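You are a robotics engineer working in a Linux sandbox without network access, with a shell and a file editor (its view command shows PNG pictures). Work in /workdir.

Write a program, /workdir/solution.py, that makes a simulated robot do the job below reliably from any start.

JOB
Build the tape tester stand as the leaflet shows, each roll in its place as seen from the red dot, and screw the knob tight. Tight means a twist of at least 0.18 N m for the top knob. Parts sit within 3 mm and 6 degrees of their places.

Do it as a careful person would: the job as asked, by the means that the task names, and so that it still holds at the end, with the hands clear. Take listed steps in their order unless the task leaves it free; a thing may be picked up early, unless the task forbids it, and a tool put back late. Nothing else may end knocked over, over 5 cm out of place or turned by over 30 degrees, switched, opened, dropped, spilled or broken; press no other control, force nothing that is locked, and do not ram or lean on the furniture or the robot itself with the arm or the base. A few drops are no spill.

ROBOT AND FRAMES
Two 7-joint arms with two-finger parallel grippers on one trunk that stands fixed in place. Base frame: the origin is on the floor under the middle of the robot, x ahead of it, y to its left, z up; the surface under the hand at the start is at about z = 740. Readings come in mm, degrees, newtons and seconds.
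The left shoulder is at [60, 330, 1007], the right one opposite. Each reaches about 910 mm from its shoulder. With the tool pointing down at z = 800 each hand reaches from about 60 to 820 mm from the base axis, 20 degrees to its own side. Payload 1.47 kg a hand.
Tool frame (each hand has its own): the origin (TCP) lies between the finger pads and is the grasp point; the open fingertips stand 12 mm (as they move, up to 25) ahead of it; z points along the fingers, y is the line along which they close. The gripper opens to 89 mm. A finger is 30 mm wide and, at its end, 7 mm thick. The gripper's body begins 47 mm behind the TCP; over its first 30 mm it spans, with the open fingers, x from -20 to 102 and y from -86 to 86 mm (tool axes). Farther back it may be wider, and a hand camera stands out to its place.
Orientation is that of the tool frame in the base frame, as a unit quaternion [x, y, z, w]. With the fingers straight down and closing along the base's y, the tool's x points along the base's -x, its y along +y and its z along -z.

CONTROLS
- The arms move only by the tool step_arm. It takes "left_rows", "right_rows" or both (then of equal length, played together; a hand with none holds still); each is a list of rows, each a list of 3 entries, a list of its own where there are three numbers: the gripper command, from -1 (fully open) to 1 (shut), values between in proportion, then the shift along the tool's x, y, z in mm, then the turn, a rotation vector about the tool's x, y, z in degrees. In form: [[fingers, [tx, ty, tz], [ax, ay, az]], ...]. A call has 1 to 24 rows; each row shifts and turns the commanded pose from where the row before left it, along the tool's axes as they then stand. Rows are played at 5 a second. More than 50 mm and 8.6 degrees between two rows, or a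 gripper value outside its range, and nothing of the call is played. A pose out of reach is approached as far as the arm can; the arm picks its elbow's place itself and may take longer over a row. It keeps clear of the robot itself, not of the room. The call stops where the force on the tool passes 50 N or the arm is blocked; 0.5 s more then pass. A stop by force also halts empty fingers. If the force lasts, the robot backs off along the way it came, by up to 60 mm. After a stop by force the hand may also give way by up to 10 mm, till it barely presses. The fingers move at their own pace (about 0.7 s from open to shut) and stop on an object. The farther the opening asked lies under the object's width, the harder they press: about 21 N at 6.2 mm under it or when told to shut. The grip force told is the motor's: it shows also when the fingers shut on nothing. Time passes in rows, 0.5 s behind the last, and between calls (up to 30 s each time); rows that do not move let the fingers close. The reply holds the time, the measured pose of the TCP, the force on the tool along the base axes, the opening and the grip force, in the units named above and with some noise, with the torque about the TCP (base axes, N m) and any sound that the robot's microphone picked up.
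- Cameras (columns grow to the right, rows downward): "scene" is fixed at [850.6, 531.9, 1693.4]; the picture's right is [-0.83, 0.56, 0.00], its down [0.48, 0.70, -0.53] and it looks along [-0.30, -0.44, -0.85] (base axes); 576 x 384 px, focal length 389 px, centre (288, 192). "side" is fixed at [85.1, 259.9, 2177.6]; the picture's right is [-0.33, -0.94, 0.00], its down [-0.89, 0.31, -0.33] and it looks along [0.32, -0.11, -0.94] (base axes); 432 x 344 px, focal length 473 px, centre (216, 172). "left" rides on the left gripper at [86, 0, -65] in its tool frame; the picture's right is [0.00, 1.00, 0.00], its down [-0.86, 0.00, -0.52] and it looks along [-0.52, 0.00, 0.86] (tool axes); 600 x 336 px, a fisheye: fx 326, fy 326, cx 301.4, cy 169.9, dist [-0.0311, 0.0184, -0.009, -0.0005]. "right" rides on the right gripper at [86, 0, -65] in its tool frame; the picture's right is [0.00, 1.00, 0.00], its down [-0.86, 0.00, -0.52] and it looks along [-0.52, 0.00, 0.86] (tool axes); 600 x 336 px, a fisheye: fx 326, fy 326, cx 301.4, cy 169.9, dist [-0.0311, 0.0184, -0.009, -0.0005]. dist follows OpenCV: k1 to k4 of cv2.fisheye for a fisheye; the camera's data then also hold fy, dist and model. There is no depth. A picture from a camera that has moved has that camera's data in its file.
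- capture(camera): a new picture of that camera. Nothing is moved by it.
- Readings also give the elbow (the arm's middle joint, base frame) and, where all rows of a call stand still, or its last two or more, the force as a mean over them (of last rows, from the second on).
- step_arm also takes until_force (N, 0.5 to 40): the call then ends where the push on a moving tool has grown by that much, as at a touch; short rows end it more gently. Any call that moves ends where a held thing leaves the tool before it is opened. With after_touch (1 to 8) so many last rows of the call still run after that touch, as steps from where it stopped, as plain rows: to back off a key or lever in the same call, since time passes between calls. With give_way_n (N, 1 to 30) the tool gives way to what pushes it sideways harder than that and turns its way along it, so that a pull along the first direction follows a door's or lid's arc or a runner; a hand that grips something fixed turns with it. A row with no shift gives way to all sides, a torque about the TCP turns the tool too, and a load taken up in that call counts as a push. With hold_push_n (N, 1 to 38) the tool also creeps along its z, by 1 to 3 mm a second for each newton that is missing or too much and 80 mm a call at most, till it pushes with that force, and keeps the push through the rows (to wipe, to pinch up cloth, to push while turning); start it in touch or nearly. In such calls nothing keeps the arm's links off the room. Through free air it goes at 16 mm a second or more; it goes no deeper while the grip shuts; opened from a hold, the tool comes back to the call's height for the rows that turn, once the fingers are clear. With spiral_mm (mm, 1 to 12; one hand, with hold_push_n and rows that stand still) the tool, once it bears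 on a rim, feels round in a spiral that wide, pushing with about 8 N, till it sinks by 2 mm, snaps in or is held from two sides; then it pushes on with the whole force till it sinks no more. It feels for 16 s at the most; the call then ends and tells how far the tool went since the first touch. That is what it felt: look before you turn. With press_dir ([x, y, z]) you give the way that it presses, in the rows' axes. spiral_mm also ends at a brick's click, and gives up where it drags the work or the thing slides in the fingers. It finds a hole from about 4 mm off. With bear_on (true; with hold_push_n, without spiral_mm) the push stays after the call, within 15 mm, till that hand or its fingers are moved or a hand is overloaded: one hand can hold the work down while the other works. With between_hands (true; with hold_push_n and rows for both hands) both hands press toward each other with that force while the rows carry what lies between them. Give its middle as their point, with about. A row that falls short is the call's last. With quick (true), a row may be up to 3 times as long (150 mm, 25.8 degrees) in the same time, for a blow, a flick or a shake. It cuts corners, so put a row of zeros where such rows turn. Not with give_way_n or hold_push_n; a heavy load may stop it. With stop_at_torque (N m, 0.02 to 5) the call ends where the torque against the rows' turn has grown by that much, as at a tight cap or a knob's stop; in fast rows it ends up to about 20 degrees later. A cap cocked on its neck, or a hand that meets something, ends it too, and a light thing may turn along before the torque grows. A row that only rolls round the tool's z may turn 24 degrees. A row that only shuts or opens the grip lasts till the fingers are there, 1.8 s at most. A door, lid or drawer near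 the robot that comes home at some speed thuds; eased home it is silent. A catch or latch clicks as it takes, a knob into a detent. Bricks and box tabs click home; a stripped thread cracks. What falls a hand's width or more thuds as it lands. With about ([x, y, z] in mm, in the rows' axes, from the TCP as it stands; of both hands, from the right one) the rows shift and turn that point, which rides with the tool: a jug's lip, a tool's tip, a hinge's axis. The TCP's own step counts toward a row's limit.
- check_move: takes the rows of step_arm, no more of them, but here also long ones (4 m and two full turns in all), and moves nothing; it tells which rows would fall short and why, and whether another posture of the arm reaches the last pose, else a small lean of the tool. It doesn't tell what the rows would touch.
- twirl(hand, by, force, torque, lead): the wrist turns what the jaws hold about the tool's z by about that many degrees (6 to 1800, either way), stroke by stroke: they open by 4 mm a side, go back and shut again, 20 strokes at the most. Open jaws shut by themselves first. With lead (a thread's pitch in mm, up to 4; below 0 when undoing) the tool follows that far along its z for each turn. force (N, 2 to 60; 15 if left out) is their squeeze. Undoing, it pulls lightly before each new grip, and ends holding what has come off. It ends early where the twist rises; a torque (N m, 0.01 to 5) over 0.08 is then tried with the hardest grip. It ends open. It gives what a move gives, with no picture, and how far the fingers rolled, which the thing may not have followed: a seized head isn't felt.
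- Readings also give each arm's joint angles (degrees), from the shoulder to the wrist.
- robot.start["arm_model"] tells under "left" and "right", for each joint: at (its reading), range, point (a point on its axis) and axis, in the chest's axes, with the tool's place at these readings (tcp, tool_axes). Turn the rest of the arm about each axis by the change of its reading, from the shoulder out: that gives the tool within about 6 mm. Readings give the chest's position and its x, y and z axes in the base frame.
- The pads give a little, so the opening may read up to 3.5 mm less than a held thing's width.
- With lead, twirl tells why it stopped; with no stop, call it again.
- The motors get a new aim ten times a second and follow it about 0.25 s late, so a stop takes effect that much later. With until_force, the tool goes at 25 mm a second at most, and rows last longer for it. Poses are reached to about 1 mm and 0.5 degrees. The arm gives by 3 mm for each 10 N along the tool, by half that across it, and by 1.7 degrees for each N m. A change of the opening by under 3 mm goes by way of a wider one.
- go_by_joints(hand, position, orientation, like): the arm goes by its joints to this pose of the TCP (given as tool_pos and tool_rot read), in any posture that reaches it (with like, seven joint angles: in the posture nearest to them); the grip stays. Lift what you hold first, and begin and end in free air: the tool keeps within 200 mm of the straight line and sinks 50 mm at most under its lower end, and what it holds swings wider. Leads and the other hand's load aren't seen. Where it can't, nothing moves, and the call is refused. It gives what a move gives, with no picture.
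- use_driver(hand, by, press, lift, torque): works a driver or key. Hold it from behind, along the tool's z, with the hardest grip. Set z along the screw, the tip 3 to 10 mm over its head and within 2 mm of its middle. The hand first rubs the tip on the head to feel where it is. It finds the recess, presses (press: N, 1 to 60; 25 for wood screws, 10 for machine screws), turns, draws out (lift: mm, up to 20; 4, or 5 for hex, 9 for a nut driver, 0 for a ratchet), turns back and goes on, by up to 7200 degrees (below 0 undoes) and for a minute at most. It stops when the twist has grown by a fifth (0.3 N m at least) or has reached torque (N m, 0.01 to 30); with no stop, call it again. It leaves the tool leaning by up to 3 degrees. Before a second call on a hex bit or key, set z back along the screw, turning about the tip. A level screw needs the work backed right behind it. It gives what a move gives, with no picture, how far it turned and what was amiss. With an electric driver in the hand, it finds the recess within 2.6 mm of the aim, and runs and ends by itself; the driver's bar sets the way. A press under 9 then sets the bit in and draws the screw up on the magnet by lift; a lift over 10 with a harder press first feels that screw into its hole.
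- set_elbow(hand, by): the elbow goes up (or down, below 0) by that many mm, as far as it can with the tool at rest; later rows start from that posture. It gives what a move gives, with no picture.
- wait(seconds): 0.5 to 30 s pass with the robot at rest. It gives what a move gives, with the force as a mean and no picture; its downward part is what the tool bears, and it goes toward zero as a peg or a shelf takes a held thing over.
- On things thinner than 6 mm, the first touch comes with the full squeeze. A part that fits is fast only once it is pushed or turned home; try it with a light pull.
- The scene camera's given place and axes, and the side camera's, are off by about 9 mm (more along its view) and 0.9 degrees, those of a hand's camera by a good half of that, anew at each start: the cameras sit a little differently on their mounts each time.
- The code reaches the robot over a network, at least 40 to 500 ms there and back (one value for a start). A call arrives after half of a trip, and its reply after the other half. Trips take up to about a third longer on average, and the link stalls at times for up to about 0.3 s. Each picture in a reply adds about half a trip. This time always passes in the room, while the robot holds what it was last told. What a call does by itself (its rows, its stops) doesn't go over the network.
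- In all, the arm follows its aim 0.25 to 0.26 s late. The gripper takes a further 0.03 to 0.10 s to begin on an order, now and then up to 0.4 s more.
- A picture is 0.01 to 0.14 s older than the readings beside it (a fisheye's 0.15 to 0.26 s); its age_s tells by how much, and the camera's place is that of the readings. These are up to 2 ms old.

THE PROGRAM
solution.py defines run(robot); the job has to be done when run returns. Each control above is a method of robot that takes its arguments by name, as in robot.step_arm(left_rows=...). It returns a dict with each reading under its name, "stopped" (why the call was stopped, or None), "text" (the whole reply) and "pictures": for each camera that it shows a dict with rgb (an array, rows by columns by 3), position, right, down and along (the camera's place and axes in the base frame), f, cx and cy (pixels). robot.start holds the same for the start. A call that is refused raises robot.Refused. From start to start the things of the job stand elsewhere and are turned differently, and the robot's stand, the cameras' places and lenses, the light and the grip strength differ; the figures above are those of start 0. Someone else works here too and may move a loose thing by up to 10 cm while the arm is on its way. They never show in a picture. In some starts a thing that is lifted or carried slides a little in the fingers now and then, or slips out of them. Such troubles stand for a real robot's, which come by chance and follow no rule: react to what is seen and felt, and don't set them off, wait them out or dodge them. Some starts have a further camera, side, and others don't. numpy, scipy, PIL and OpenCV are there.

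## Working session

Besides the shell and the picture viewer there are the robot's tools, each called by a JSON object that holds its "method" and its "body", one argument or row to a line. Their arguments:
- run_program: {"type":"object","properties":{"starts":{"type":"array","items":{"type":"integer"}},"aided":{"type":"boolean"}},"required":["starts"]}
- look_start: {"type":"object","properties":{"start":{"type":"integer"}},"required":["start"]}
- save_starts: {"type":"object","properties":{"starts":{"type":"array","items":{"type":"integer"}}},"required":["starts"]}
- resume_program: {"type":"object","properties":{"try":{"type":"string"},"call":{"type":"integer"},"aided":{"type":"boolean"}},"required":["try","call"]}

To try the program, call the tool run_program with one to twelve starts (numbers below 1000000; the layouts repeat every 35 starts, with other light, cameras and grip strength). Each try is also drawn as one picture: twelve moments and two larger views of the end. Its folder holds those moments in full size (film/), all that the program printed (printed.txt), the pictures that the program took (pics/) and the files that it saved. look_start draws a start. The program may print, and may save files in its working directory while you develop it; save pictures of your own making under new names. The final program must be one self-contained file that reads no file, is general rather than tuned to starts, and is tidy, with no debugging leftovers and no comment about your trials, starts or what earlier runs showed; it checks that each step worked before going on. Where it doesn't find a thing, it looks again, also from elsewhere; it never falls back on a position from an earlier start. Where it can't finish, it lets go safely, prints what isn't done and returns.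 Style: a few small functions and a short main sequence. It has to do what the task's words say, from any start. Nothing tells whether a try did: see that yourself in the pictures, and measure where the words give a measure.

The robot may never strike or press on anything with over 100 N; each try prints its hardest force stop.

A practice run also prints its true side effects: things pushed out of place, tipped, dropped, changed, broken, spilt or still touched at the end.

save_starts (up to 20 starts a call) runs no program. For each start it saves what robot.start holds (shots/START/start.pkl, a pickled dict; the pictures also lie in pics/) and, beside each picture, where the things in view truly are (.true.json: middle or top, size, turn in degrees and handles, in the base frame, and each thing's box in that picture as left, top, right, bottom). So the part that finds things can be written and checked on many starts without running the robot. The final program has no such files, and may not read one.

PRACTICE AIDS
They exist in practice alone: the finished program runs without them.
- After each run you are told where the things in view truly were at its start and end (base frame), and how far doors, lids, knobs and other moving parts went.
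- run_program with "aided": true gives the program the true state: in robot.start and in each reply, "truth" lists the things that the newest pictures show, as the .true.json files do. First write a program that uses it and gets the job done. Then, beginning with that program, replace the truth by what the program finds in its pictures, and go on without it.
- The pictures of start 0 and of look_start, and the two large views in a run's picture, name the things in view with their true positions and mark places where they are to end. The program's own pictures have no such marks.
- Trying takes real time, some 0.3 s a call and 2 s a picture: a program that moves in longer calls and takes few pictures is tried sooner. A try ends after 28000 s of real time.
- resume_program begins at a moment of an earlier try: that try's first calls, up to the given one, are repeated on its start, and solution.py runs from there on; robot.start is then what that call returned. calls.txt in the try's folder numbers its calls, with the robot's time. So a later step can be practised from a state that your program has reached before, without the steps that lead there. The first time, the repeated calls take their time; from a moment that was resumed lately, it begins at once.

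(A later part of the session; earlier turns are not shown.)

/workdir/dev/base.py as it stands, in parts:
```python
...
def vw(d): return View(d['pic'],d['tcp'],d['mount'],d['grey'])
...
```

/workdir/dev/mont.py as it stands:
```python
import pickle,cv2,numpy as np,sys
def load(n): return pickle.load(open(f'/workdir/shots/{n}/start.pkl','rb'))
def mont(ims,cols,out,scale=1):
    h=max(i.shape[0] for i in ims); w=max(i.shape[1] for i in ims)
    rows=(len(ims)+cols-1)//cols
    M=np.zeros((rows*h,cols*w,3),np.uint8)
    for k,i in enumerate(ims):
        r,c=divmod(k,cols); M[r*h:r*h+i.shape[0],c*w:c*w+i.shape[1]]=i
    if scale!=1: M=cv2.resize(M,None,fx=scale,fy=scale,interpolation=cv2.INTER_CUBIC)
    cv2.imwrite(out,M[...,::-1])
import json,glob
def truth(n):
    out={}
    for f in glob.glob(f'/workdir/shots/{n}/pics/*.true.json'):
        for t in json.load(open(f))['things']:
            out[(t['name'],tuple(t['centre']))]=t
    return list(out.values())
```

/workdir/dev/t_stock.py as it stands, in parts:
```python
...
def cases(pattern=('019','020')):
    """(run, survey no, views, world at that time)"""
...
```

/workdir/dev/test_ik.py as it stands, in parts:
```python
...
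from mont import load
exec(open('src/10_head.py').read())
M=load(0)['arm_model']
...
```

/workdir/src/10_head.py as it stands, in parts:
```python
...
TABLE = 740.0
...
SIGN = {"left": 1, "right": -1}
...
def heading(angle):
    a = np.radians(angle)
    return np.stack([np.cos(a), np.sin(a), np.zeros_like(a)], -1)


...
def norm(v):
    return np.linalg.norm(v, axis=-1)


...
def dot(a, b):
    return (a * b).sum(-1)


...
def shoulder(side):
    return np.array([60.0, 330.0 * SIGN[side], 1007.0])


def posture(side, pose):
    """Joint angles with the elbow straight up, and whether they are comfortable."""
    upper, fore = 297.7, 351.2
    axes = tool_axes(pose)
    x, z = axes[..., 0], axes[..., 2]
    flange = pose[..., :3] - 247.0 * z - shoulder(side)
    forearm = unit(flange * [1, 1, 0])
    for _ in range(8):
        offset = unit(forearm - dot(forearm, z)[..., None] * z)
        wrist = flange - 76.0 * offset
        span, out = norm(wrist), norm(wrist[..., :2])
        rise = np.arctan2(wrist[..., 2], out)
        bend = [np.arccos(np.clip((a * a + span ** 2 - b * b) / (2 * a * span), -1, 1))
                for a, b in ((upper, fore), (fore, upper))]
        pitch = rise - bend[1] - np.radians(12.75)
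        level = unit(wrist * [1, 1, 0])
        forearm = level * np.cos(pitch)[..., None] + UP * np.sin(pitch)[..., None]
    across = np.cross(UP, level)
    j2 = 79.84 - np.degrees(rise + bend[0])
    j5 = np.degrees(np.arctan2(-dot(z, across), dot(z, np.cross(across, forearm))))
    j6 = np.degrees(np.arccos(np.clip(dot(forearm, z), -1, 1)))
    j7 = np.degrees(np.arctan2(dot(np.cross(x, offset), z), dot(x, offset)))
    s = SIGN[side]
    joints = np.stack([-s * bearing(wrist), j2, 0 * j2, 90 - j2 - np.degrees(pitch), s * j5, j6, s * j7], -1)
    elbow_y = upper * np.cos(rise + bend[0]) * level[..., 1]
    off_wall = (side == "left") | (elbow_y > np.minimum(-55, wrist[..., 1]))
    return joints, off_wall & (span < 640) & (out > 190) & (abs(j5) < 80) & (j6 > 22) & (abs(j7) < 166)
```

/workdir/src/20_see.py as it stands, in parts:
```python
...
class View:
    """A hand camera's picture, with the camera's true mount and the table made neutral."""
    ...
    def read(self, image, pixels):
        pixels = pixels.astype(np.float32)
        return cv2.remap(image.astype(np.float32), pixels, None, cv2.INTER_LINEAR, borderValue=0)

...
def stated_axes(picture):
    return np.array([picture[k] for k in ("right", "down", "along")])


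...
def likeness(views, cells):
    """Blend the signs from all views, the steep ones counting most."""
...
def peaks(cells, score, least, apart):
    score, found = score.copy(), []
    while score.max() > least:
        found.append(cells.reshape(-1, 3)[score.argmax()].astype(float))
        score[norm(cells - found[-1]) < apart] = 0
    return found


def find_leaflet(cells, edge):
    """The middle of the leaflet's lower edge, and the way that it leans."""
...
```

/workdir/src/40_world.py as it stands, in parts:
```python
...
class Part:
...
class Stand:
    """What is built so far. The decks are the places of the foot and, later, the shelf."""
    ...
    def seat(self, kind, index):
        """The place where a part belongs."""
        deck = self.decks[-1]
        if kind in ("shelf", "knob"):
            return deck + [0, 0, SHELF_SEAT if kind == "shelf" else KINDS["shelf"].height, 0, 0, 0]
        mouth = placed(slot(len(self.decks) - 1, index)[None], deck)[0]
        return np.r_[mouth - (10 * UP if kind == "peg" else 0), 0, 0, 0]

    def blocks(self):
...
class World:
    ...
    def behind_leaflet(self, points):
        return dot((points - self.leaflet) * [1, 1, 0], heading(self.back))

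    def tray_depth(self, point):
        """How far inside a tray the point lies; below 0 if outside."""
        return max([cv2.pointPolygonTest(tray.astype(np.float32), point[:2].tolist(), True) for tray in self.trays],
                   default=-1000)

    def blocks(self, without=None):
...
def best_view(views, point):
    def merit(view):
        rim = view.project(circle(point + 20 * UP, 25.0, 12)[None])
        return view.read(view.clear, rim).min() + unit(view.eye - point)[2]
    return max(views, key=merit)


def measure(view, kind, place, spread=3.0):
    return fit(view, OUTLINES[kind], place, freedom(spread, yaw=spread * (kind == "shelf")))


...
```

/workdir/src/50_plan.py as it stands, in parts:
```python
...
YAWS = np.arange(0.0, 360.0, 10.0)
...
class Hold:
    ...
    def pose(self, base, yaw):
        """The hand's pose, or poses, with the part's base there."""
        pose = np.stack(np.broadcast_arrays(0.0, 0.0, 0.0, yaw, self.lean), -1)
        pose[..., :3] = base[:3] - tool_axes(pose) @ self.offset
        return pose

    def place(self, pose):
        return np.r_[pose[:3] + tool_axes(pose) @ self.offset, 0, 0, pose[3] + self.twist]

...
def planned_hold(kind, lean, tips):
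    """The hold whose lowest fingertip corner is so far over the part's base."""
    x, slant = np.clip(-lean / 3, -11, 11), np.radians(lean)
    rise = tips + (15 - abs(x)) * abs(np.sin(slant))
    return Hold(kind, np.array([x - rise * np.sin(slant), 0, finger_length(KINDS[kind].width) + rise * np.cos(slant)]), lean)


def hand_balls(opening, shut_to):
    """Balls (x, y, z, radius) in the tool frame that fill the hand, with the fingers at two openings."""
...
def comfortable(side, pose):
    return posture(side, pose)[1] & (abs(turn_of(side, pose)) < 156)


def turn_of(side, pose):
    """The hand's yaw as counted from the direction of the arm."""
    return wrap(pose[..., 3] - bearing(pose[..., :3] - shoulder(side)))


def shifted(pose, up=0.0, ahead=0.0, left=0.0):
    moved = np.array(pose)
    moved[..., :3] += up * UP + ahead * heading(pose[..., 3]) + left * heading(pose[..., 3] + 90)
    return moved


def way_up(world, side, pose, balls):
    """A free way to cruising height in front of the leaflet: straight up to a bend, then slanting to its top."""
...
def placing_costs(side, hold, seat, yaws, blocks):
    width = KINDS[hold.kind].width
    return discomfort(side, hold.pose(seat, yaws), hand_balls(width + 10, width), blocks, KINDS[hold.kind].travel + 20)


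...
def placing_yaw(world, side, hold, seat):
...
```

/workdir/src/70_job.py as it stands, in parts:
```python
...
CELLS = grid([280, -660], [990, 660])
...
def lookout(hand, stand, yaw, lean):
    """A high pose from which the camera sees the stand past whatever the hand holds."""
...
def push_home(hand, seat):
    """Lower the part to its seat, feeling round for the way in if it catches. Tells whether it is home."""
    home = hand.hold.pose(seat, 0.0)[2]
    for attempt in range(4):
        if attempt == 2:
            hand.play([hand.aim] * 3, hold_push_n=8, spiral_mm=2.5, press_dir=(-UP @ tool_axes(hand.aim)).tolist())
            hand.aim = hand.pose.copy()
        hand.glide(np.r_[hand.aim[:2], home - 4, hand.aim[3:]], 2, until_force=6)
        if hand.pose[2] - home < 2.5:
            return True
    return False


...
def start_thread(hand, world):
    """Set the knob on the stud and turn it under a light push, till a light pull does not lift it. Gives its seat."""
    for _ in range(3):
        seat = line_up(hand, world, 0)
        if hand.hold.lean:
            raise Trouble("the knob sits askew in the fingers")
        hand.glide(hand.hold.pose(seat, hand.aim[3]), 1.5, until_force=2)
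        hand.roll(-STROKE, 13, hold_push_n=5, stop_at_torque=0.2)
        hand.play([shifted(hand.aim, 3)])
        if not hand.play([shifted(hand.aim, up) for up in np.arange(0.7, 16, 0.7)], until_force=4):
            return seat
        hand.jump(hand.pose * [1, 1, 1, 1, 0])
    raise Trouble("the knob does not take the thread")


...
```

```bash
cd /workdir; cat > /tmp/a.py <<'P'
exec(open('/workdir/dev/t_stock.py').read().split("if __name__")[0])
for run,k,s,w in cases(('020',)):
    if k or run[9:] not in('9','13','14','17','11'): continue
    vs=[View(d['pic'],d['tcp'],np.r_[stated_axes(d['pic'])@(d['pic']['position']-d['tcp']),0,0,0],d['grey']) for d in s]
    like=likeness(vs,CELLS); sure,lf,back=find_leaflet(CELLS,like['edge'])
    print(run,'uncal leaf',round(sure,2),lf,back,'foot',(like['foot']*(CELLS[...,0]<lf[0])).max().round(2))
    vs=[vw(d) for d in s]; like=likeness(vs,CELLS)
    behind, beside = w.behind_leaflet(CELLS), dot(CELLS - w.leaflet, heading(w.back + 90))
    free = (behind < 150) & ((behind < -8) | (abs(beside) > 218)) & (norm(CELLS - w.stand.decks[0][:3]) > 86)
    for p in w.loose:
        if p.kind=='shelf': free&=norm(CELLS-p.place[:3])>76
    for kind,least in (('roll',0.1),('peg',0.3),('knob',0.15)):
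        out=[]
        for c in peaks(CELLS,like[kind]*free,least,24)[:16]:
            near=min(w.loose,key=lambda p:norm(p.place[:2]-c[:2])); dist=norm(near.place[:2]-c[:2])
            sc=like[kind][norm(CELLS-c)<1].max()
            sh=measure(best_view(vs,c),kind,np.r_[c[:2],TABLE+4*(w.tray_depth(c)>0),0,0,0])[1]
            out.append(f"{near.name[:4] if dist<8 else '-'}:{sc:.2f}/{sh:.2f}")
        print('   ',kind,*out)
P
python /tmp/a.py
```

```text
020_start11 uncal leaf 0.68 [812.5  43.5 740. ] 2.0 foot 0.68
    roll yell:1.62/0.66 pink:1.38/0.63 blue:1.19/0.80 teal:1.05/0.77 purp:0.83/0.95 red:0.72/0.87 gree:0.61/0.74 oran:0.45/0.80 peg:0.12/0.27 peg:0.12/0.22
    peg peg:1.00/0.93 peg:0.96/1.00 peg:0.95/0.96 peg:0.95/1.00 peg:0.94/1.00 peg:0.93/1.00 peg:0.93/0.96 peg:0.91/0.95 oran:0.53/0.85
    knob knob:0.86/0.77 -:0.54/0.24 -:0.33/0.15 -:0.32/0.17 -:0.24/0.09 -:0.24/0.16 -:0.23/0.24 -:0.19/0.23 -:0.18/0.37 -:0.16/0.21 -:0.16/0.26
020_start13 uncal leaf 0.53 [841.  112.5 740. ] 1.0 foot 0.86
    roll yell:1.57/0.65 blue:1.30/0.82 pink:1.21/0.68 teal:1.16/0.81 purp:1.11/0.79 red:0.89/0.81 gree:0.47/0.69 -:0.36/0.62 peg:0.12/0.25
    peg peg:1.00/1.00 peg:1.00/1.00 peg:1.00/0.89 peg:0.99/0.79 peg:0.99/1.00 peg:0.98/1.00 peg:0.98/1.00 peg:0.94/0.92 purp:0.85/0.71 -:0.66/0.82 blue:0.60/0.71 teal:0.38/1.00
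    knob knob:0.99/0.70 -:0.43/0.17 -:0.32/0.17 -:0.29/0.09 -:0.26/0.22 -:0.15/0.21
020_start14 uncal leaf 0.9 [ 851.5 -145.5  740. ] -1.0 foot 0.78
    roll yell:1.82/0.70 blue:1.45/0.96 teal:1.35/0.96 pink:1.31/0.61 -:1.16/0.88 purp:0.92/0.95 gree:0.74/0.91 oran:0.61/0.81 -:0.41/0.29 -:0.11/0.27 -:0.11/0.15
    peg peg:1.00/1.00 peg:0.99/1.00 peg:0.99/1.00 peg:0.98/1.00 peg:0.98/1.00 peg:0.97/1.00 peg:0.96/1.00 peg:0.95/1.00 -:0.80/0.74 oran:0.70/0.77 -:0.37/0.42 purp:0.31/0.81
    knob knob:0.88/0.66 -:0.52/0.26 -:0.33/0.13 -:0.33/0.16 -:0.31/0.22 -:0.29/0.25 -:0.27/0.18 -:0.19/0.18 -:0.18/0.13 -:0.15/0.29 -:0.15/0.00
020_start17 uncal leaf 0.65 [794.5 112.5 740. ] -1.0 foot 0.94
    roll oran:1.47/0.93 blue:1.34/0.96 yell:1.29/0.79 teal:1.11/0.99 purp:1.03/0.95 red:1.01/0.98 -:0.83/0.63 gree:0.44/0.98 peg:0.26/0.24 peg:0.26/0.30 -:0.21/0.00
    peg peg:1.00/1.00 peg:1.00/0.96 peg:1.00/1.00 peg:0.98/1.00 peg:0.98/1.00 peg:0.97/0.89 peg:0.96/1.00 peg:0.94/1.00 -:0.74/0.68 purp:0.50/0.86 -:0.43/0.22 -:0.42/0.12
    knob knob:0.99/0.77
020_start9 uncal leaf 0.58 [803.5 102.  740. ] 0.0 foot 0.89
    roll pink:1.39/0.69 blue:1.15/0.97 teal:1.09/0.98 red:1.04/0.98 purp:0.92/0.92 gree:0.83/0.96 oran:0.51/0.95 yell:0.43/0.91 -:0.23/0.00 peg:0.12/0.22
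    peg peg:1.00/1.00 peg:0.99/1.00 peg:0.99/1.00 peg:0.98/0.88 peg:0.98/1.00 peg:0.98/1.00 peg:0.98/1.00 peg:0.95/1.00 -:0.51/0.43 -:0.39/0.77
    knob knob:0.98/0.83 -:0.16/0.00
```

```bash
cd /workdir; for r in 019_start2 019_start3; do echo == $r; n=$(grep -n -m1 "left the fingers" runs/$r/log.txt | cut -d: -f1); grep "^STEP" <(head -$n runs/$r/log.txt) | tail -1; sed -n "$((n-16)),$((n+1))p" runs/$r/log.txt | cut -c1-210 | grep -v "^   fit"; done; grep -h -i -A3 "slip\|slid\|trouble" runs/020_start12/calls.txt | head; tail -5 runs/020_start12/calls.txt | cut -c1-200
```

```text
== 019_start2
STEP peg 2 round 0 call 125
#131 230.4 l wait  at [768.8 395.2 834.3  70.2  25. ] e [-0.3 -0.6  0.3] w 43.4/0.1 F [0.3, -0.3, 0.1]  
#133 231.4 l step {'until_force': 4} at [769.9 394.9 829.2  70.2  25. ] e [-0.5 -0.6  0.2] w 43.4/0.0 F [-0.6, 0.1, -0.5]  
#134 233.9 l step {'until_force': 4} at [770.1 395.2 789.1  70.2  25. ] e [-0.3 -0.3  0.1] w 43.4/0.1 F [-0.4, -0.4, 0.2]  
#135 235.0 l wait  at [769.8 395.2 789.   70.2  25. ] e [-0.6 -0.3  0. ] w 43.4/0.0 F [0.2, -0.4, 0.2]  
#137 236.3 l step  at [769.8 395.2 788.9  70.2  25. ] e [-0.6 -0.3 -0.1] w 25.6/22.4 F [1.0, -1.2, -0.1]  
#138 237.9 l step  at [769.5 395.3 833.4  70.1  24.9] e [-0.9 -0.2 -0.6] w 25.6/21.6 F [-0.2, -0.6, -1.6]  
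#139 240.4 l step  at [769.7 394.8 984.3  70.2  25. ] e [-0.7 -0.7 -0.7] w 25.6/22.2 F [-0.3, -0.6, 0.0]  
#140 242.7 l go_b  at [684.  253.6 984.9  -3.5  25.2] e [-0. -0. -0.] w 25.6/21.8 F [-0.5, 0.2, 0.7]  
#141 245.4 l go_b  at [598.5 110.6 985.3 -80.   25. ] e [-0. -0.  0.] w 25.6/21.7 F [0.3, 0.4, 0.9]  
#142 246.5 l wait  at [598.5 110.9 985.3 -80.   25. ] e [-0.4  0.2  0.3] w 25.6/22.0 F [0.4, 0.0, 0.2]  
#144 248.1 l go_b  at [644.8  94.7 984.5 -80.   25. ] e [ 0. -0. -0.] w 18.2/2.4 F [-0.4, 0.3, 0.3]  ['heard: thud']
TROUBLE the peg has left the fingers
#145 249.2 l step {'until_force': 4} at [644.3  95.  980.7 -80.   25. ] e [ -0.1   0.3 163.3] w 0.0/17.5 F [0.8, -0.3, -0.1] stopped in row 2 (left hand): the held thing left the tool; the commanded pose is now
== 019_start3
STEP peg 2 round 0 call 113
#119 208.8 l step {'until_force': 4} at [428.3 153.2 830.3 -79.9  24.8] e [-0.8  0.   0.3] w 43.5/0.1 F [-0.4, 0.4, 0.0]  
#120 209.9 l wait  at [428.4 153.3 830.6 -79.8  24.9] e [-0.7  0.1  0.6] w 43.5/0.1 F [0.1, 0.2, -0.9]  
#122 210.9 l step {'until_force': 4} at [429.3 153.  825.8 -79.9  24.8] e [-0.3  0.3  0.8] w 43.5/0.1 F [0.0, -0.4, 0.0]  
#123 213.3 l step {'until_force': 4} at [429.2 153.2 785.6 -79.9  24.8] e [-0.4  0.5  0.6] w 43.5/0.0 F [0.9, 0.0, 0.5]  
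#124 214.4 l wait  at [429.  153.3 785.6 -79.8  24.9] e [-0.6  0.6  0.6] w 43.5/0.0 F [0.0, -0.2, 0.4]  
#126 215.8 l step  at [429.  153.3 785.5 -79.8  24.9] e [-0.6  0.6  0.5] w 25.4/28.3 F [-0.8, -0.1, -1.2]  
#127 217.3 l step  at [428.8 154.2 830.4 -79.9  24.8] e [-0.8  1.5  0.4] w 25.4/28.3 F [-0.4, -0.4, 0.2]  
#128 219.7 l step  at [428.9 154.7 986.2 -79.8  24.9] e [-0.7  2.   1.2] w 25.4/27.8 F [-0.2, -0.4, -0.7]  
#129 221.1 l go_b  at [558.8 160.7 985.5 -89.9  25. ] e [0. 0. 0.] w 25.4/28.5 F [0.6, 0.4, 0.1]  
#130 222.2 l wait  at [558.4 160.6 985.2 -89.9  25. ] e [-0.3 -0.3  0.2] w 25.4/27.7 F [-0.1, 0.8, -0.4]  
#132 223.5 l go_b  at [595.2 144.1 985.2 -89.8  25. ] e [ 0. -0.  0.] w 25.4/28.3 F [0.1, 1.3, -0.2]  
TROUBLE the peg has left the fingers
#133 228.4 l step {'until_force': 4} at [594.3 143.9 883.4 -89.9  25. ] e [-1.1 -0.3 66.7] w 0.0/22.9 F [0.5, 0.7, 0.5] stopped in row 15 (left hand): the held thing left the tool; the commanded pose is now the
710 1269.9 s step_arm
711 1271.6 s go_by_joints
712 1273.2 s go_by_joints
713 1281.0 s step_arm
714 1282.0 s step_arm
```

```bash
cd /workdir; sed -n '455,470p' runs/020_start10/log.txt | cut -c1-330; echo; sed -n '108,119p;148,158p' runs/020_start7/log.txt | cut -c1-230; python - <<'P'
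exec(open('dev/base.py').read())
am=load(0)['arm_model']['left']
print([j['range'] for j in am['joints']] if isinstance(am,dict) and 'joints' in am else am)
for lean in (35,43,50,57,64):
    h=planned_hold('peg',lean,16); out=[]
    for turn in (0,20,40,60):
        r=[d for d in range(600,1000,2) if comfortable('left',(p:=h.pose(np.array([60.+d,330,740]),float(turn)))) and comfortable('left',shifted(p,45))]
        out.append((min(r),max(r)) if r else None)
    print(lean,out)
P
```

```text
#388 664.4 l go_b  at [779.4 297.1 984.7 -60.   25.1] e [ 0.  0. -0.] w 43.5/0.0 F [-0.2, -0.1, 0.3]  
#389 671.4 l step {'until_force': 4} at [811.5 293.6 830.2 -60.   25.1] e [ 2.1 -1.5  0.2] w 43.5/0.0 F [0.7, -1.2, 0.4]  
#390 672.5 l wait  at [811.3 293.8 830.1 -60.   25.1] e [ 1.9 -1.3  0.1] w 43.5/0.0 F [-0.5, 0.3, -0.2]  
   fit v72 sight [809.6 292.8 740.    0.    0.  -32.8] d [-1.34  0.34  0.    0.    0.    0.  ] q 1.00
#392 673.4 l step {'until_force': 4} at [810.4 294.  824.8 -60.   25.1] e [ 2.3 -1.4 -0.2] w 43.5/0.1 F [0.1, -0.6, 0.1]  
#393 675.5 l step {'until_force': 4} at [809.7 295.1 784.9 -60.   25.1] e [ 1.6 -0.3 -0.1] w 43.5/0.1 F [-0.1, -0.2, -0.5]  
#394 676.6 l wait  at [809.6 295.1 784.8 -60.   25.1] e [ 1.5 -0.3 -0.2] w 43.5/0.0 F [0.0, -0.4, -0.6]  
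   fit v73 sight [809.5 292.4 740.    0.    0.  -32.8] d [-0.13 -0.37  0.    0.    0.    0.  ] q 0.96
#396 677.9 l step  at [809.6 295.2 784.8 -60.   25.1] e [ 1.5 -0.2 -0.2] w 25.7/28.2 F [-0.9, 0.1, 0.0]  
#397 679.5 l step  at [809.3 294.1 829.9 -60.   25.1] e [ 1.2 -1.3 -0.1] w 25.7/28.2 F [0.2, -0.8, 0.1]  
#398 681.9 l step  at [779.  295.1 984.6 -59.9  25. ] e [ 0.9 -1.7 -0.4] w 25.7/27.8 F [-1.2, 0.4, -0.3]  
#399 683.6 l go_b  at [ 683.9  142.8  985.2 -123.9   15. ] e [-0. -0.  0.] w 25.7/28.1 F [0.6, -0.6, 0.5]  
TROUBLE go_by_joints was refused: it found no way there; nothing moved
#400 683.6 l go_b  at [ 683.9  142.8  985.2 -123.9   15. ] e [-0. -0.  0.] w 25.7/28.1 F [0.6, -0.6, 0.5]  
STEP peg 3 round 1 call 400
#401 686.5 l go_b  at [419.9 122.  985.  -80.2  25. ] e [-0. -0.  0.] w 25.7/28.0 F [0.0, 0.1, 0.5]  

#97 162.3 l step  at [611.2 386.5 828.5   9.8  12.1] e [ 0.1  0.5 -0.1] w 25.5/27.8 F [-0.1, 0.2, 0.9]  
#98 164.7 l step  at [612.2 387.  984.    9.8  12. ] e [ 1.1  1.  -1. ] w 25.5/28.3 F [-0.1, 0.4, -0.7]  
#99 166.9 l go_b  at [585.  167.9 985.5  48.3  11.9] e [-0. -0.  0.] w 25.5/28.4 F [0.5, 0.7, -0.4]  
#100 168.8 l go_b  at [559.2 -50.8 985.6  90.2  12.1] e [-0. -0.  0.] w 25.5/28.2 F [-0.3, 0.1, -0.6]  
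#101 169.9 l wait  at [558.6 -50.2 984.9  90.2  12.1] e [-0.1  0.2 -0.1] w 25.5/28.0 F [0.4, 0.9, 0.5]  
   fit v21 check_hold [559.3 -50.  942.   -0.1  -0.   54. ] d [ 0.7  -0.05  0.17 -0.1  -0.    0.  ] q 0.71
   fit v21 check_hold [559.5 -53.3 941.2  -5.2  -0.   54. ] d [ 0.9  -3.32 -0.62 -5.17 -0.01  0.  ] q 0.89
   fit v21 find_stand [558.7 -45.  740.    0.    0.  180. ] d [-0.01 -0.06  0.    0.    0.    0.11] q 0.97
#103 171.3 l go_b  at [546.1 -44.1 984.5  90.1  12.2] e [-0.  0. -0.] w 25.5/28.1 F [0.5, -0.2, 0.2]  
#104 174.4 l step {'until_force': 4} at [560.1 -55.2 937.5  90.2  12.1] e [-33.8  25.8 123.6] w 25.5/28.2 F [-0.1, -0.2, 0.2] TOUCH 
TROUBLE the hand met something on its way
STEP peg 1 round 1 call 104
STOCK [784. -54. 740.] 0.0 [('shelf', 699, 76, 740), ('peg', 698, 294, 744), ('peg', 491, 71, 740), ('peg', 810, 209, 740), ('peg', 434, 281, 740), ('peg', 422, -140, 740), ('peg', 410, 171, 740), ('peg', 499, 342, 740), ('red', 7
#136 227.2 l go_b  at [ 548.8  394.3 1101.8   -8.    13.6] e [-0.  0. -0.] w 88.7/0.1 F [-0.6, -0.5, -0.1]  
#137 228.7 l go_b  at [ 350.1  599.8 1099.7    0.1    0.1] e [-0.  0. -0.] w 88.7/0.0 F [0.5, -0.5, 0.0]  
#138 229.9 r step  at [ 745.1 -320.  1105.3    0.    27. ] e [0.1 0.  0.3] w 44.1/0.0 F [0.5, -0.2, -0.2]  
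#139 232.1 r go_b  at [ 588.6  -21.2 1044.9   20.4   25.9] e [-0.  0. -0.] w 43.7/0.0 F [-0.4, 0.2, -0.6]  
#140 233.5 r go_b  at [432.4 277.5 984.7  39.9  24.9] e [-0.  0. -0.] w 43.7/0.0 F [-0.3, -0.6, -0.7]  
#141 241.0 r step {'until_force': 4} at [429.8 277.9 830.2  39.9  25.1] e [-1.4 -0.8  0.2] w 43.7/0.0 F [0.1, 0.6, 0.3]  
#142 242.1 r wait  at [429.8 277.8 830.   39.9  25. ] e [-1.4 -0.9  0. ] w 43.7/0.0 F [0.4, 0.3, -0.6]  
   fit v28 sight [433.5 280.6 740.    0.    0.  -27.4] d [ 0. -0.  0.  0.  0.  0.] q 0.00
TROUBLE the peg is not where it was
STEP peg 1 round 3 call 143
{'at': [107.38, -47.03, -82.93, 102.02, -46.68, 86.86, -148.95], 'range': [[-175.0, 175.0], [-116.0, 118.0], [-175.0, 175.0], [-3.0, 181.0], [-175.0, 175.0], [-95.0, 178.0], [-175.0, 175.0]], 'point': [[60.0, 330.0, 0.0], [60.0, 330.0, 0.0], [124.0, 534.6, 199.7], [172.4, 514.8, 204.4], [497.2, 385.7, 239.1], [497.2, 385.7, 239.1], [562.4, 346.6, 142.2]], 'axis': [[0.0, 0.0, -1.0], [0.9543, -0.2987, 0.0], [-0.2186, -0.6983, -0.6816], [0.3195, 0.6088, -0.7262], [-0.8563, 0.5137, 0.0539], [0.5145, 0.8575, 0.0005], [-0.001, 0.0, 1.0]], 'slides': [False, False, False, False, False, False, False], 'tcp': [562.6, 346.6, -7.6], 'tool_axes': [[-1.0, -0.0015, -0.001], [-0.0015, 1.0, 0.0], [0.001, 0.0, -1.0]]}
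35 [(832, 846), (794, 836), (600, 812), (600, 772)]
43 [None, (844, 854), (658, 826), (600, 780)]
50 [None, None, (746, 836), (600, 784)]
57 [None, None, (816, 842), (600, 786)]
64 [None, None, None, (706, 786)]
```

```bash
cd /workdir; python - <<'P'
exec(open('dev/base.py').read())
D=[]
for n in range(35):
    for t in truth(n):
        c=np.array(t['centre']); D.append((min(norm((c-shoulder(s))[:2]) for s in SIGN).round(),n,t['name'][:12],c.round().tolist()))
for d in sorted(D)[-8:]: print(d)
print([t['centre'] for t in truth(6) if 'peg' in t['name']])
xy=np.array([d[3] for d in D]); print(xy.min(0),xy.max(0))
import re
# moved things: compare stock positions
for run in sorted(glob.glob('runs/019*')+glob.glob('runs/020*')):
    n=int(run.split('start')[1]); T=np.array([t['centre'][:2] for t in truth(n)])
    seen=set()
    for l in open(run+'/log.txt'):
        if l.startswith('STOCK'):
            for nm,x,y in re.findall(r"\('(\w+)', (-?\d+), (-?\d+),",l):
                p=np.array([int(x),int(y)]); d=norm(T-p).min()
                if d>8 and nm not in('knob','purple') and (nm,p[0]//10) not in seen: seen.add((nm,p[0]//10)); print(run[5:],nm,p,round(d),end='; ')
    print()
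P
```

```text
(np.float64(816.0), 19, 'wooden peg', [862.0, 178.0, 759.0])
(np.float64(816.0), 27, 'wooden peg', [865.0, 198.0, 759.0])
(np.float64(822.0), 2, 'wooden peg', [879.0, 402.0, 759.0])
(np.float64(836.0), 31, 'wooden peg', [883.0, 186.0, 759.0])
(np.float64(838.0), 1, 'wooden peg', [891.0, 440.0, 759.0])
(np.float64(851.0), 6, 'wooden peg', [904.0, 223.0, 759.0])
(np.float64(865.0), 22, 'wooden peg', [925.0, 319.0, 759.0])
(np.float64(866.0), 18, 'wooden peg', [905.0, 140.0, 759.0])
[[624.0, 391.0, 759.0], [604.0, 94.0, 759.0], [682.0, 351.0, 759.0], [705.0, -31.0, 759.0], [769.0, 232.0, 763.0], [506.0, 317.0, 759.0], [904.0, 223.0, 759.0]]
[ 332. -558.  750.] [925. 562. 817.]
019_start2 peg [868 470] 69; 019_start2 peg [511 149] 47; 
019_start3 peg [707  93] 72; 019_start3 peg [421 201] 25; 019_start3 peg [418 201] 22; 
019_start4 peg [685 227] 122; 019_start4 peg [822 345] 68; 
019_start5 peg [885 316] 176; 019_start5 yellow [361 204] 114; 
020_start10 peg [680 339] 82; 020_start10 peg [421 119] 98; 
020_start11 peg [765 423] 195; 
020_start12 peg [434 385] 60; 
020_start13 peg [593 231] 91; 020_start13 peg [ 691 -303] 88; 020_start13 peg [497 142] 44; 
020_start14 peg [672 -46] 147; 
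020_start15 peg [825 368] 103; 020_start15 peg [419 182] 65; 
020_start16 peg [427 263] 126; 020_start16 peg [382   0] 108; 020_start16 peg [ 361 -159] 142; 
020_start17 peg [610 479] 74; 
020_start6 peg [656 277] 78; 
020_start7 peg [809 207] 140; 020_start7 peg [810 209] 140; 020_start7 peg [ 422 -140] 167; 020_start7 peg [449 340] 51; 
020_start8 peg [355 251] 153; 020_start8 green [562  44] 93; 
020_start9 peg [588 285] 75; 
```

```bash
cd /workdir; python - <<'P'
exec(open('dev/base.py').read())
src=open('src/10_head.py').read()
i=src.index('def posture'); 
exec(src[i:].replace('def posture','def post2').replace('return joints, off_wall &','return joints, span #'))
for d in (850,866,880,895):
  for lean in (43,47,50,55):
    h=planned_hold('peg',lean,16); out=[]
    for turn in (0,10,20):
        p=h.pose(np.array([60.+d,330,740]),float(turn)); r=[]
        for q in (p,shifted(p,45)):
            j,s=post2('left',q); r.append(f"sp{s:.0f} j5 {j[4]:.0f} j6 {j[5]:.0f}")
        out.append(' / '.join(r))
    print(d,lean,' | '.join(out))
P
```

```text
850 43 sp624 j5 -0 j6 11 / sp619 j5 -0 j6 14 | sp628 j5 -27 j6 15 / sp623 j5 -24 j6 17 | sp635 j5 -39 j6 24 / sp631 j5 -36 j6 25
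850 47 sp617 j5 -0 j6 3 / sp610 j5 -0 j6 6 | sp632 j5 -26 j6 12 / sp618 j5 -33 j6 12 | sp631 j5 -51 j6 20 / sp625 j5 -47 j6 21
850 50 sp698 j5 -0 j6 27 / sp605 j5 -0 j6 0 | sp652 j5 -13 j6 23 / sp636 j5 -19 j6 16 | sp632 j5 -57 j6 18 / sp623 j5 -56 j6 19
850 55 sp677 j5 -0 j6 21 / sp678 j5 -0 j6 24 | sp663 j5 -20 j6 21 / sp657 j5 -16 j6 24 | sp639 j5 -62 j6 19 / sp627 j5 -66 j6 18
866 43 sp640 j5 -0 j6 17 / sp635 j5 -0 j6 19 | sp643 j5 -21 j6 21 / sp638 j5 -19 j6 22 | sp649 j5 -29 j6 32 / sp645 j5 -30 j6 31
866 47 sp632 j5 -0 j6 8 / sp626 j5 -0 j6 10 | sp637 j5 -31 j6 14 / sp631 j5 -29 j6 15 | sp643 j5 -43 j6 23 / sp638 j5 -41 j6 24
866 50 sp628 j5 -0 j6 3 / sp621 j5 -0 j6 4 | sp646 j5 -20 j6 16 / sp632 j5 -31 j6 12 | sp641 j5 -51 j6 21 / sp635 j5 -50 j6 21
866 55 sp693 j5 -0 j6 21 / sp694 j5 -0 j6 24 | sp668 j5 -19 j6 19 / sp659 j5 -16 j6 22 | sp649 j5 -44 j6 24 / sp636 j5 -60 j6 19
880 43 sp654 j5 -0 j6 26 / sp649 j5 -0 j6 29 | sp656 j5 -16 j6 28 / sp651 j5 -15 j6 32 | sp662 j5 -29 j6 33 / sp658 j5 -26 j6 36
880 47 sp646 j5 -0 j6 16 / sp640 j5 -0 j6 16 | sp649 j5 -22 j6 21 / sp643 j5 -23 j6 20 | sp655 j5 -35 j6 29 / sp649 j5 -32 j6 32
880 50 sp642 j5 -0 j6 8 / sp635 j5 -0 j6 9 | sp646 j5 -30 j6 15 / sp639 j5 -31 j6 15 | sp650 j5 -41 j6 26 / sp646 j5 -42 j6 25
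880 55 sp707 j5 -0 j6 21 / sp708 j5 -0 j6 24 | sp663 j5 -20 j6 17 / sp656 j5 -16 j6 20 | sp651 j5 -48 j6 23 / sp644 j5 -53 j6 21
895 43 sp669 j5 -0 j6 26 / sp664 j5 -0 j6 30 | sp671 j5 -16 j6 28 / sp666 j5 -15 j6 32 | sp677 j5 -29 j6 33 / sp673 j5 -26 j6 36
895 47 sp661 j5 -0 j6 21 / sp655 j5 -0 j6 25 | sp663 j5 -20 j6 23 / sp657 j5 -18 j6 27 | sp670 j5 -35 j6 29 / sp664 j5 -32 j6 32
895 50 sp656 j5 -0 j6 16 / sp650 j5 -0 j6 20 | sp659 j5 -25 j6 19 / sp652 j5 -22 j6 23 | sp665 j5 -40 j6 26 / sp659 j5 -36 j6 29
895 55 sp651 j5 -0 j6 9 / sp643 j5 -0 j6 6 | sp654 j5 -35 j6 14 / sp650 j5 -24 j6 17 | sp659 j5 -52 j6 23 / sp652 j5 -46 j6 25
```

```bash
cd /workdir; python - <<'P'
exec(open('dev/base.py').read())
st=pickle.load(open('runs/020_start10/states.pkl','rb')); k=max(c for c in st if c<400); T=pickle.loads(st[k])
w=World(**T['world'],stand=Stand(**T['stand']),loose=[Part(**p) for p in T['loose']])
print(k,w.stand.decks)
hold=planned_hold('peg',25.,16); seat=w.stand.seat('peg',3)
yaw=placing_yaw(w,'left',hold,seat)
class H: side='left'; hold=hold
lo=lookout(H,w.stand,yaw,25.)
b,top=way_up(w,'left',lo,hand_balls(26,26))
for p in (np.array([683.9,142.8,985.2,-123.9,15]),lo,top,hold.pose(seat,yaw)): print(p,turn_of('left',p),*posture('left',p))
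print(placing_costs('left',hold,seat,YAWS,w.blocks()).round(1))
P
grep -n "go_by_joints was refused" runs/020_start10/log.txt | cut -c1-400
```

```text
384 [array([536.3 ,  -1.17, 740.  ,   0.  ,   0.  , 189.91]), array([536.31,  -1.75, 833.7 ,   0.  ,   0.  , 190.05])]
[ 683.9  142.8  985.2 -123.9   15. ] -107.19822823404704 [  11.39   47.9     0.     43.89   13.87   93.95 -112.25] True
[509.09  45.39 985.   300.    25.  ] -27.635576377559573 [ 28.82  -2.37  -0.   124.35  20.76  38.12 -45.34] True
[509.09  45.39 985.   300.    25.  ] -27.635576377559573 [ 28.82  -2.37  -0.   124.35  20.76  38.12 -45.34] True
[498.94  25.93 883.7  300.    25.  ] -25.28787758013391 [ 33.52   7.32   0.   130.72  30.13  22.05 -52.62] True
[inf inf inf inf inf inf inf inf inf inf inf inf 9.9 inf inf inf inf 9.9 inf inf inf inf inf inf inf inf inf inf inf inf 8.1 inf inf inf inf inf]
467:TROUBLE go_by_joints was refused: it found no way there; nothing moved
```

```bash
cd /workdir; python - <<'P'
exec(open('dev/base.py').read())
st=pickle.load(open('runs/020_start10/states.pkl','rb')); k=max(c for c in st if c<400); T=pickle.loads(st[k])
w=World(**T['world'],stand=Stand(**T['stand']),loose=[Part(**p) for p in T['loose']])
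hold=planned_hold('peg',25.,16); seat=w.stand.seat('peg',3)
class H: side='left'; hold=hold
for yaw in (170.,180.):
  lo=lookout(H,w.stand,yaw,25.)
  b,top=way_up(w,'left',lo,hand_balls(26,26))
  for p in (lo,top,hold.pose(seat,yaw)): print(p,turn_of('left',p),*posture('left',p))
P
sed -n '466,467p' runs/020_start10/log.txt | cut -c1-400; sed -n 399,401p runs/020_start10/calls.txt
```

```text
[589.91 -11.2  985.   170.    25.  ] -157.22316477086235 [  29.11   60.45    0.     22.91    9.2   120.1  -157.92] False
[589.91 -11.2  985.   170.    25.  ] -157.22316477086235 [  29.11   60.45    0.     22.91    9.2   120.1  -157.92] False
[503.41  22.79 883.7  170.    25.  ] -155.28496314653648 [  30.78   37.93    0.     75.98    8.63   89.66 -161.07] True
[590.73  -1.75 985.   180.    25.  ] -147.99160322431567 [  26.94   60.29    0.     22.91   12.62  118.78 -149.12] False
[590.73  -1.75 985.   180.    25.  ] -147.99160322431567 [  26.94   60.29    0.     22.91   12.62  118.78 -149.12] False
[503.46  23.32 883.7  180.    25.  ] -145.33343293897877 [  29.32   36.02    0.     79.35   11.96   86.82 -153.7 ] True
#399 683.6 l go_b  at [ 683.9  142.8  985.2 -123.9   15. ] e [-0. -0.  0.] w 25.7/28.1 F [0.6, -0.6, 0.5]  
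TROUBLE go_by_joints was refused: it found no way there; nothing moved
399 683.6 s go_by_joints
400 686.5 s go_by_joints
401 693.9 s step_arm
```

```bash
cd /workdir; n=$(grep -n "STEP knob" runs/020_start16/log.txt | tail -1 | cut -d: -f1); sed -n "$((n+14)),\$p" runs/020_start16/log.txt | cut -c1-215 | sed "s/'//g; s/hold_push_n/hp/; s/stop_at_torque/sat/" | grep -v "w 4[34]\.[0-9]/.*step" | head -64
```

```text
#646 1131.3 r step  at [570.9  70.1 982.6  60.   -0.1] e [-1.2  3.1 -2.4] w 31.5/25.3 F [0.0, 0.5, -0.3]  
#647 1133.5 r go_b  at [538.2 -16.3 985.2 119.1  -0.1] e [-0. -0.  0.] w 31.5/24.8 F [0.5, -0.7, 0.5]  
#648 1135.5 r go_b  at [504.6 -99.9 984.8 177.3   0.2] e [-0. -0. -0.] w 31.5/24.5 F [0.2, 0.2, 0.2]  
#649 1136.7 r wait  at [ 504.5 -100.   985.   177.1    0.1] e [-0.4  0.   0. ] w 31.5/25.3 F [-0.3, -0.6, -1.0]  
   fit v119 check_hold [ 506.4 -100.   954.6    0.     0.3  119.9] d [-0.32  0.08  0.41  0.01  0.29  0.  ] q 0.79
   fit v119 check_hold [504.7 -99.9 955.4   0.1   1.4 119.9] d [-1.95  0.18  1.25  0.07  1.4   0.  ] q 0.90
   fit v119 find_stand [ 507.9 -100.4  833.6    0.     0.   188.8] d [ 1.5  -0.31  0.    0.    0.   -0.2 ] q 0.67
#651 1138.0 r go_b  at [ 505.7 -100.4  984.7  177.1    0.2] e [ 0. -0. -0.] w 31.5/25.2 F [-0.6, 0.2, -0.1]  
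#652 1140.7 r step {until_force: 4} at [ 505.1 -100.   932.7  177.1    0.1] e [-0.9  0.4  0.7] w 31.5/24.6 F [0.0, 0.0, 0.2]  
#653 1141.8 r wait  at [ 505.  -100.   932.8  177.1    0.1] e [-1.   0.4  0.8] w 31.5/25.1 F [-0.3, -0.7, -1.0]  
   fit v120 check_hold [ 506.6 -100.   902.6    0.     0.4  119.9] d [-0.28  0.03  0.15  0.02  0.43  0.  ] q 0.85
   fit v120 check_hold [505.2 -99.9 903.3   0.1   1.3 119.9] d [-1.71  0.1   0.87  0.07  1.35  0.  ] q 0.90
   fit v120 line_up [ 508.1 -100.3  833.6    0.     0.   189. ] d [0.2  0.11 0.   0.   0.   0.17] q 0.47
#655 1143.0 r step {until_force: 4} at [ 506.2 -100.6  930.5  177.1    0.2] e [-0.3 -0.3  0.7] w 31.5/25.3 F [-0.4, -0.5, -0.2]  
#656 1145.1 r step {until_force: 2} at [ 506.  -100.5  921.3  177.     0. ] e [-0.5 -0.2  6.5] w 31.5/25.1 F [2.0, -0.5, 0.6] TOUCH 
#657 1150.6 r step {hp: 5, sat: 0.2} at [ 506.3 -100.9  920.2 -122.6   -0.1] e [ 0.3 -0.4 -1.1] w 31.5/25.7 F [1.4, -1.1, 5.0] T [-0.02, 0.05, 0.0]  
#658 1151.4 r step  at [ 506.3 -100.8  920.2 -122.6    0. ] e [ 0.3 -0.3 -4.1] w 31.5/25.0 F [1.5, -1.8, 1.9]  
#659 1153.0 r step {until_force: 4} at [ 503.8 -100.1  920.2 -122.5    0.1] e [ -2.2   0.4 -19.5] w 31.5/25.0 F [-3.6, -0.6, 1.1] TOUCH 
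#660 1154.1 r step  at [ 504.8 -100.3  920.3 -122.5    0.1] e [ 1.  -0.2  0.1] w 43.4/0.1 F [0.7, 0.0, -0.7]  
#661 1155.1 r go_b  at [ 508.2  -99.7  915.5 -122.5    0.2] e [ 0.  0. -0.] w 43.4/0.1 F [0.4, -0.2, 0.2]  
#662 1158.5 r step  at [507.9 -98.9 915.6 177.4   0. ] e [-0.2  1.4  0.4] w 43.4/0.0 F [-0.4, 0.2, -0.1]  
#663 1159.8 r step  at [ 507.8 -100.1  915.3  177.3    0. ] e [-0.3  0.2  0.1] w 31.7/25.4 F [0.3, -0.3, 0.1]  
#664 1164.4 r step {hp: 5.08, sat: 0.15} at [ 511.3  -97.4  918.1 -122.8   -0.6] e [3.2 2.9 2.9] w 31.7/25.2 F [4.1, 3.3, 3.8] T [0.04, -0.08, 0.01]  
#665 1166.3 r step  at [ 512.1  -97.2  917.4 -122.9   -0.5] e [4.  3.1 2.2] w 44.5/0.1 F [0.2, 0.3, -0.4]  
#666 1167.1 r go_b  at [ 508.1 -100.8  914.7 -123.    -0. ] e [ 0. -0. -0.] w 44.5/0.1 F [0.4, -0.5, -0.4]  
#667 1170.5 r step  at [ 508.2 -100.3  915.5  177.3   -0.1] e [ 0.1 -0.   0.3] w 44.8/1.1 F [0.7, 1.3, 1.0]  
#668 1171.6 r step  at [508.7 -97.3 917.8 177.5  -0.1] e [0.6 3.  2.6] w 31.5/24.8 F [0.4, 5.2, 2.0]  
#669 1176.2 r step {hp: 4.960000000000001, sat: 0.15} at [ 505.6  -98.8  917.5 -122.4    0.3] e [-2.5  1.5  2.3] w 31.2/25.1 F [-7.7, -0.6, 7.3] T [0.12, 0.31, 0.1]  
#670 1178.2 r step  at [ 504.9  -99.1  916.3 -122.5    0.3] e [-3.2  1.2  1.1] w 44.3/0.0 F [0.3, 0.6, -0.1]  
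#671 1179.2 r go_b  at [ 507.8  -99.6  915.2 -122.9   -0.2] e [-0.  0.  0.] w 44.8/0.6 F [-1.3, 0.7, 0.0]  
#672 1182.7 r step  at [ 507.5 -100.   914.5  177.1    0. ] e [-0.6  0.3 -0.7] w 44.5/0.0 F [-0.5, 0.1, 0.1]  
#673 1184.0 r step  at [508.  -96.  916.9 177.5  -0.2] e [-0.1  4.3  1.7] w 31.3/25.1 F [0.2, 4.5, 2.7]  
#674 1189.1 r step {hp: 5.0200000000000005, sat: 0.15} at [ 509.4 -103.8  915.7 -123.    -0. ] e [ 1.3 -3.5  0.5] w 31.3/25.2 F [-2.0, -7.2, 7.4] T [-0.1, 0.06, 0.02]  
#675 1191.5 r step  at [ 508.3 -106.6  914.1 -123.1    0.2] e [ 0.2 -6.3 -1.1] w 44.2/0.0 F [-0.9, -0.5, 0.5]  
#676 1192.3 r go_b  at [ 507.1  -99.9  915.3 -123.1    0.2] e [-0.  0.  0.] w 44.2/0.0 F [0.2, -0.4, 0.1]  
#677 1195.7 r step  at [ 507.9 -101.7  915.3  177.3    0.2] e [-0.2 -1.4  0.1] w 45.1/2.0 F [-1.8, -2.9, -0.2]  
#678 1197.3 r step  at [ 508.9 -102.4  917.   177.4    0.1] e [ 0.8 -2.1  1.8] w 31.6/25.2 F [-1.0, -4.4, 3.0]  
#679 1201.9 r step {hp: 5.04, sat: 0.15} at [ 511.1  -98.6  912.7 -122.4   -0.5] e [ 3.   1.7 -2.5] w 31.4/25.1 F [5.7, 1.6, 5.1] T [0.04, 0.02, 0.01]  
#680 1203.8 r step  at [ 511.9  -98.   912.9 -122.    -0.4] e [ 3.8  2.3 -2.3] w 44.3/0.1 F [-0.6, -0.3, 0.2]  
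#681 1204.7 r go_b  at [ 507.8  -99.9  915.  -123.    -0.1] e [-0.  0. -0.] w 44.3/0.2 F [-0.4, 0.3, -0.2]  
#682 1208.2 r step  at [ 508.2 -100.2  914.5  177.4    0.1] e [ 0.1  0.1 -0.7] w 44.3/0.1 F [0.9, -0.3, -0.1]  
#683 1209.3 r step  at [508.1 -98.1 915.3 177.5   0. ] e [0.  2.2 0.1] w 31.2/24.6 F [-0.5, 2.8, 0.3]  
#684 1213.9 r step {hp: 4.920000000000001, sat: 0.15} at [ 507.5 -102.5  916.4 -122.8    0.1] e [-0.6 -2.2  1.2] w 31.2/25.0 F [-3.1, -6.0, 6.5] T [0.04, 0.03, 0.01]  
#685 1215.8 r step  at [ 506.1 -104.4  915.9 -122.7    0.1] e [-2.  -4.1  0.7] w 44.2/0.1 F [-0.5, -0.2, 0.5]  
#686 1216.6 r go_b  at [ 508.1 -100.   915.  -122.6    0.1] e [ 0.  0. -0.] w 44.2/0.1 F [0.2, -0.7, 0.4]  
#687 1220.2 r step  at [506.6 -99.8 915.7 177.3  -0. ] e [-1.5  0.5  0.5] w 44.2/0.0 F [-0.1, -0.2, -1.3]  
#688 1221.2 r step  at [ 507.1 -102.1  915.5  177.     0.1] e [-1.  -1.8  0.3] w 31.5/25.0 F [-1.2, -2.6, 0.0]  
#689 1225.8 r step {hp: 5.0, sat: 0.15} at [ 507.1 -102.4  914.6 -122.7    0.2] e [-1.  -2.1 -0.6] w 31.5/25.1 F [-2.9, -3.7, 4.3] T [0.0, 0.05, 0.03]  
#690 1227.2 r step  at [ 507.  -102.5  914.6 -122.6    0.2] e [-1.1 -2.2 -0.6] w 43.8/0.1 F [-0.1, 0.5, 0.1]  
#691 1228.1 r go_b  at [ 507.9 -100.2  915.6 -122.6    0.2] e [-0.  0.  0.] w 43.8/0.1 F [0.8, -0.3, 0.7]  
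#692 1231.5 r step  at [507.6 -99.8 915.6 177.4  -0.1] e [-0.5  0.5  0.4] w 43.8/0.0 F [-0.2, 0.6, -0.1]  
#693 1232.7 r step  at [ 507.5 -102.   915.5  177.1   -0.1] e [-0.6 -1.7  0.3] w 31.2/24.3 F [-2.0, -4.0, 1.5]  
#694 1237.3 r step {hp: 4.86, sat: 0.15} at [ 507.3 -101.1  914.6 -122.9    0.3] e [-0.8 -0.8 -0.6] w 31.2/24.7 F [-4.3, -5.3, 4.5] T [-0.04, 0.03, 0.01]  
#695 1239.3 r step  at [ 507.1 -101.3  914.5 -122.9    0.3] e [-1.  -1.  -0.7] w 43.6/0.1 F [-0.2, 0.0, 0.4]  
#696 1240.1 r go_b  at [ 507.6 -100.1  914.8 -122.9    0.3] e [-0.  0. -0.] w 43.6/0.0 F [0.0, 0.6, -0.1]  
#697 1243.7 r step  at [ 508.  -100.6  914.5  177.4   -0.1] e [-0.1 -0.3 -0.7] w 43.6/0.1 F [0.9, -1.2, 0.0]  
#698 1244.9 r step  at [ 508.  -101.4  914.4  177.3   -0. ] e [-0.1 -1.1 -0.8] w 30.9/25.1 F [0.0, -3.0, 0.6]  
#699 1249.2 r step {hp: 5.0200000000000005, sat: 0.15} at [506.1 -97.  913.6 -80.   -0.2] e [-2.   3.3 -1.6] w 30.9/24.6 F [0.3, -0.3, 1.0] T [0.01, 0.07, -0.05] stopped in row 19 (right hand
#700 1250.3 r step  at [506.1 -97.  913.5 -80.   -0.2] e [ 0.   0.  -0.1] w 43.4/0.0 F [0.0, -0.5, 0.4]  
#701 1251.2 r go_b  at [ 507.5 -100.1  915.   -80.    -0.2] e [ 0. -0.  0.] w 43.4/0.2 F [-0.5, 0.3, -0.6]  
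#702 1254.2 r step  at [ 508.  -100.4  915.4  177.3    0.1] e [-0.1 -0.1  0.2] w 43.4/0.2 F [-0.2, 0.1, 0.3]  
#703 1255.4 r step  at [508.  -98.5 915.7 177.3   0.1] e [-0.1  1.8  0.5] w 32.0/24.6 F [-0.4, 3.8, -0.2]  
#704 1259.9 r step {hp: 7.872000000000001, sat: 0.24} at [509.3 -99.4 913.5 157.6  -0.1] e [ 1.2  0.9 -1.7] w 31.3/25.2 F [-0.6, 0.7, 0.9] T [0.01, 0.04, -0.11] stopped in row 11 (right hand)
#705 1261.0 r step  at [509.3 -99.4 913.5 157.6  -0.1] e [0. 0. 0.] w 44.4/0.1 F [-0.1, 0.6, 0.1]  
```

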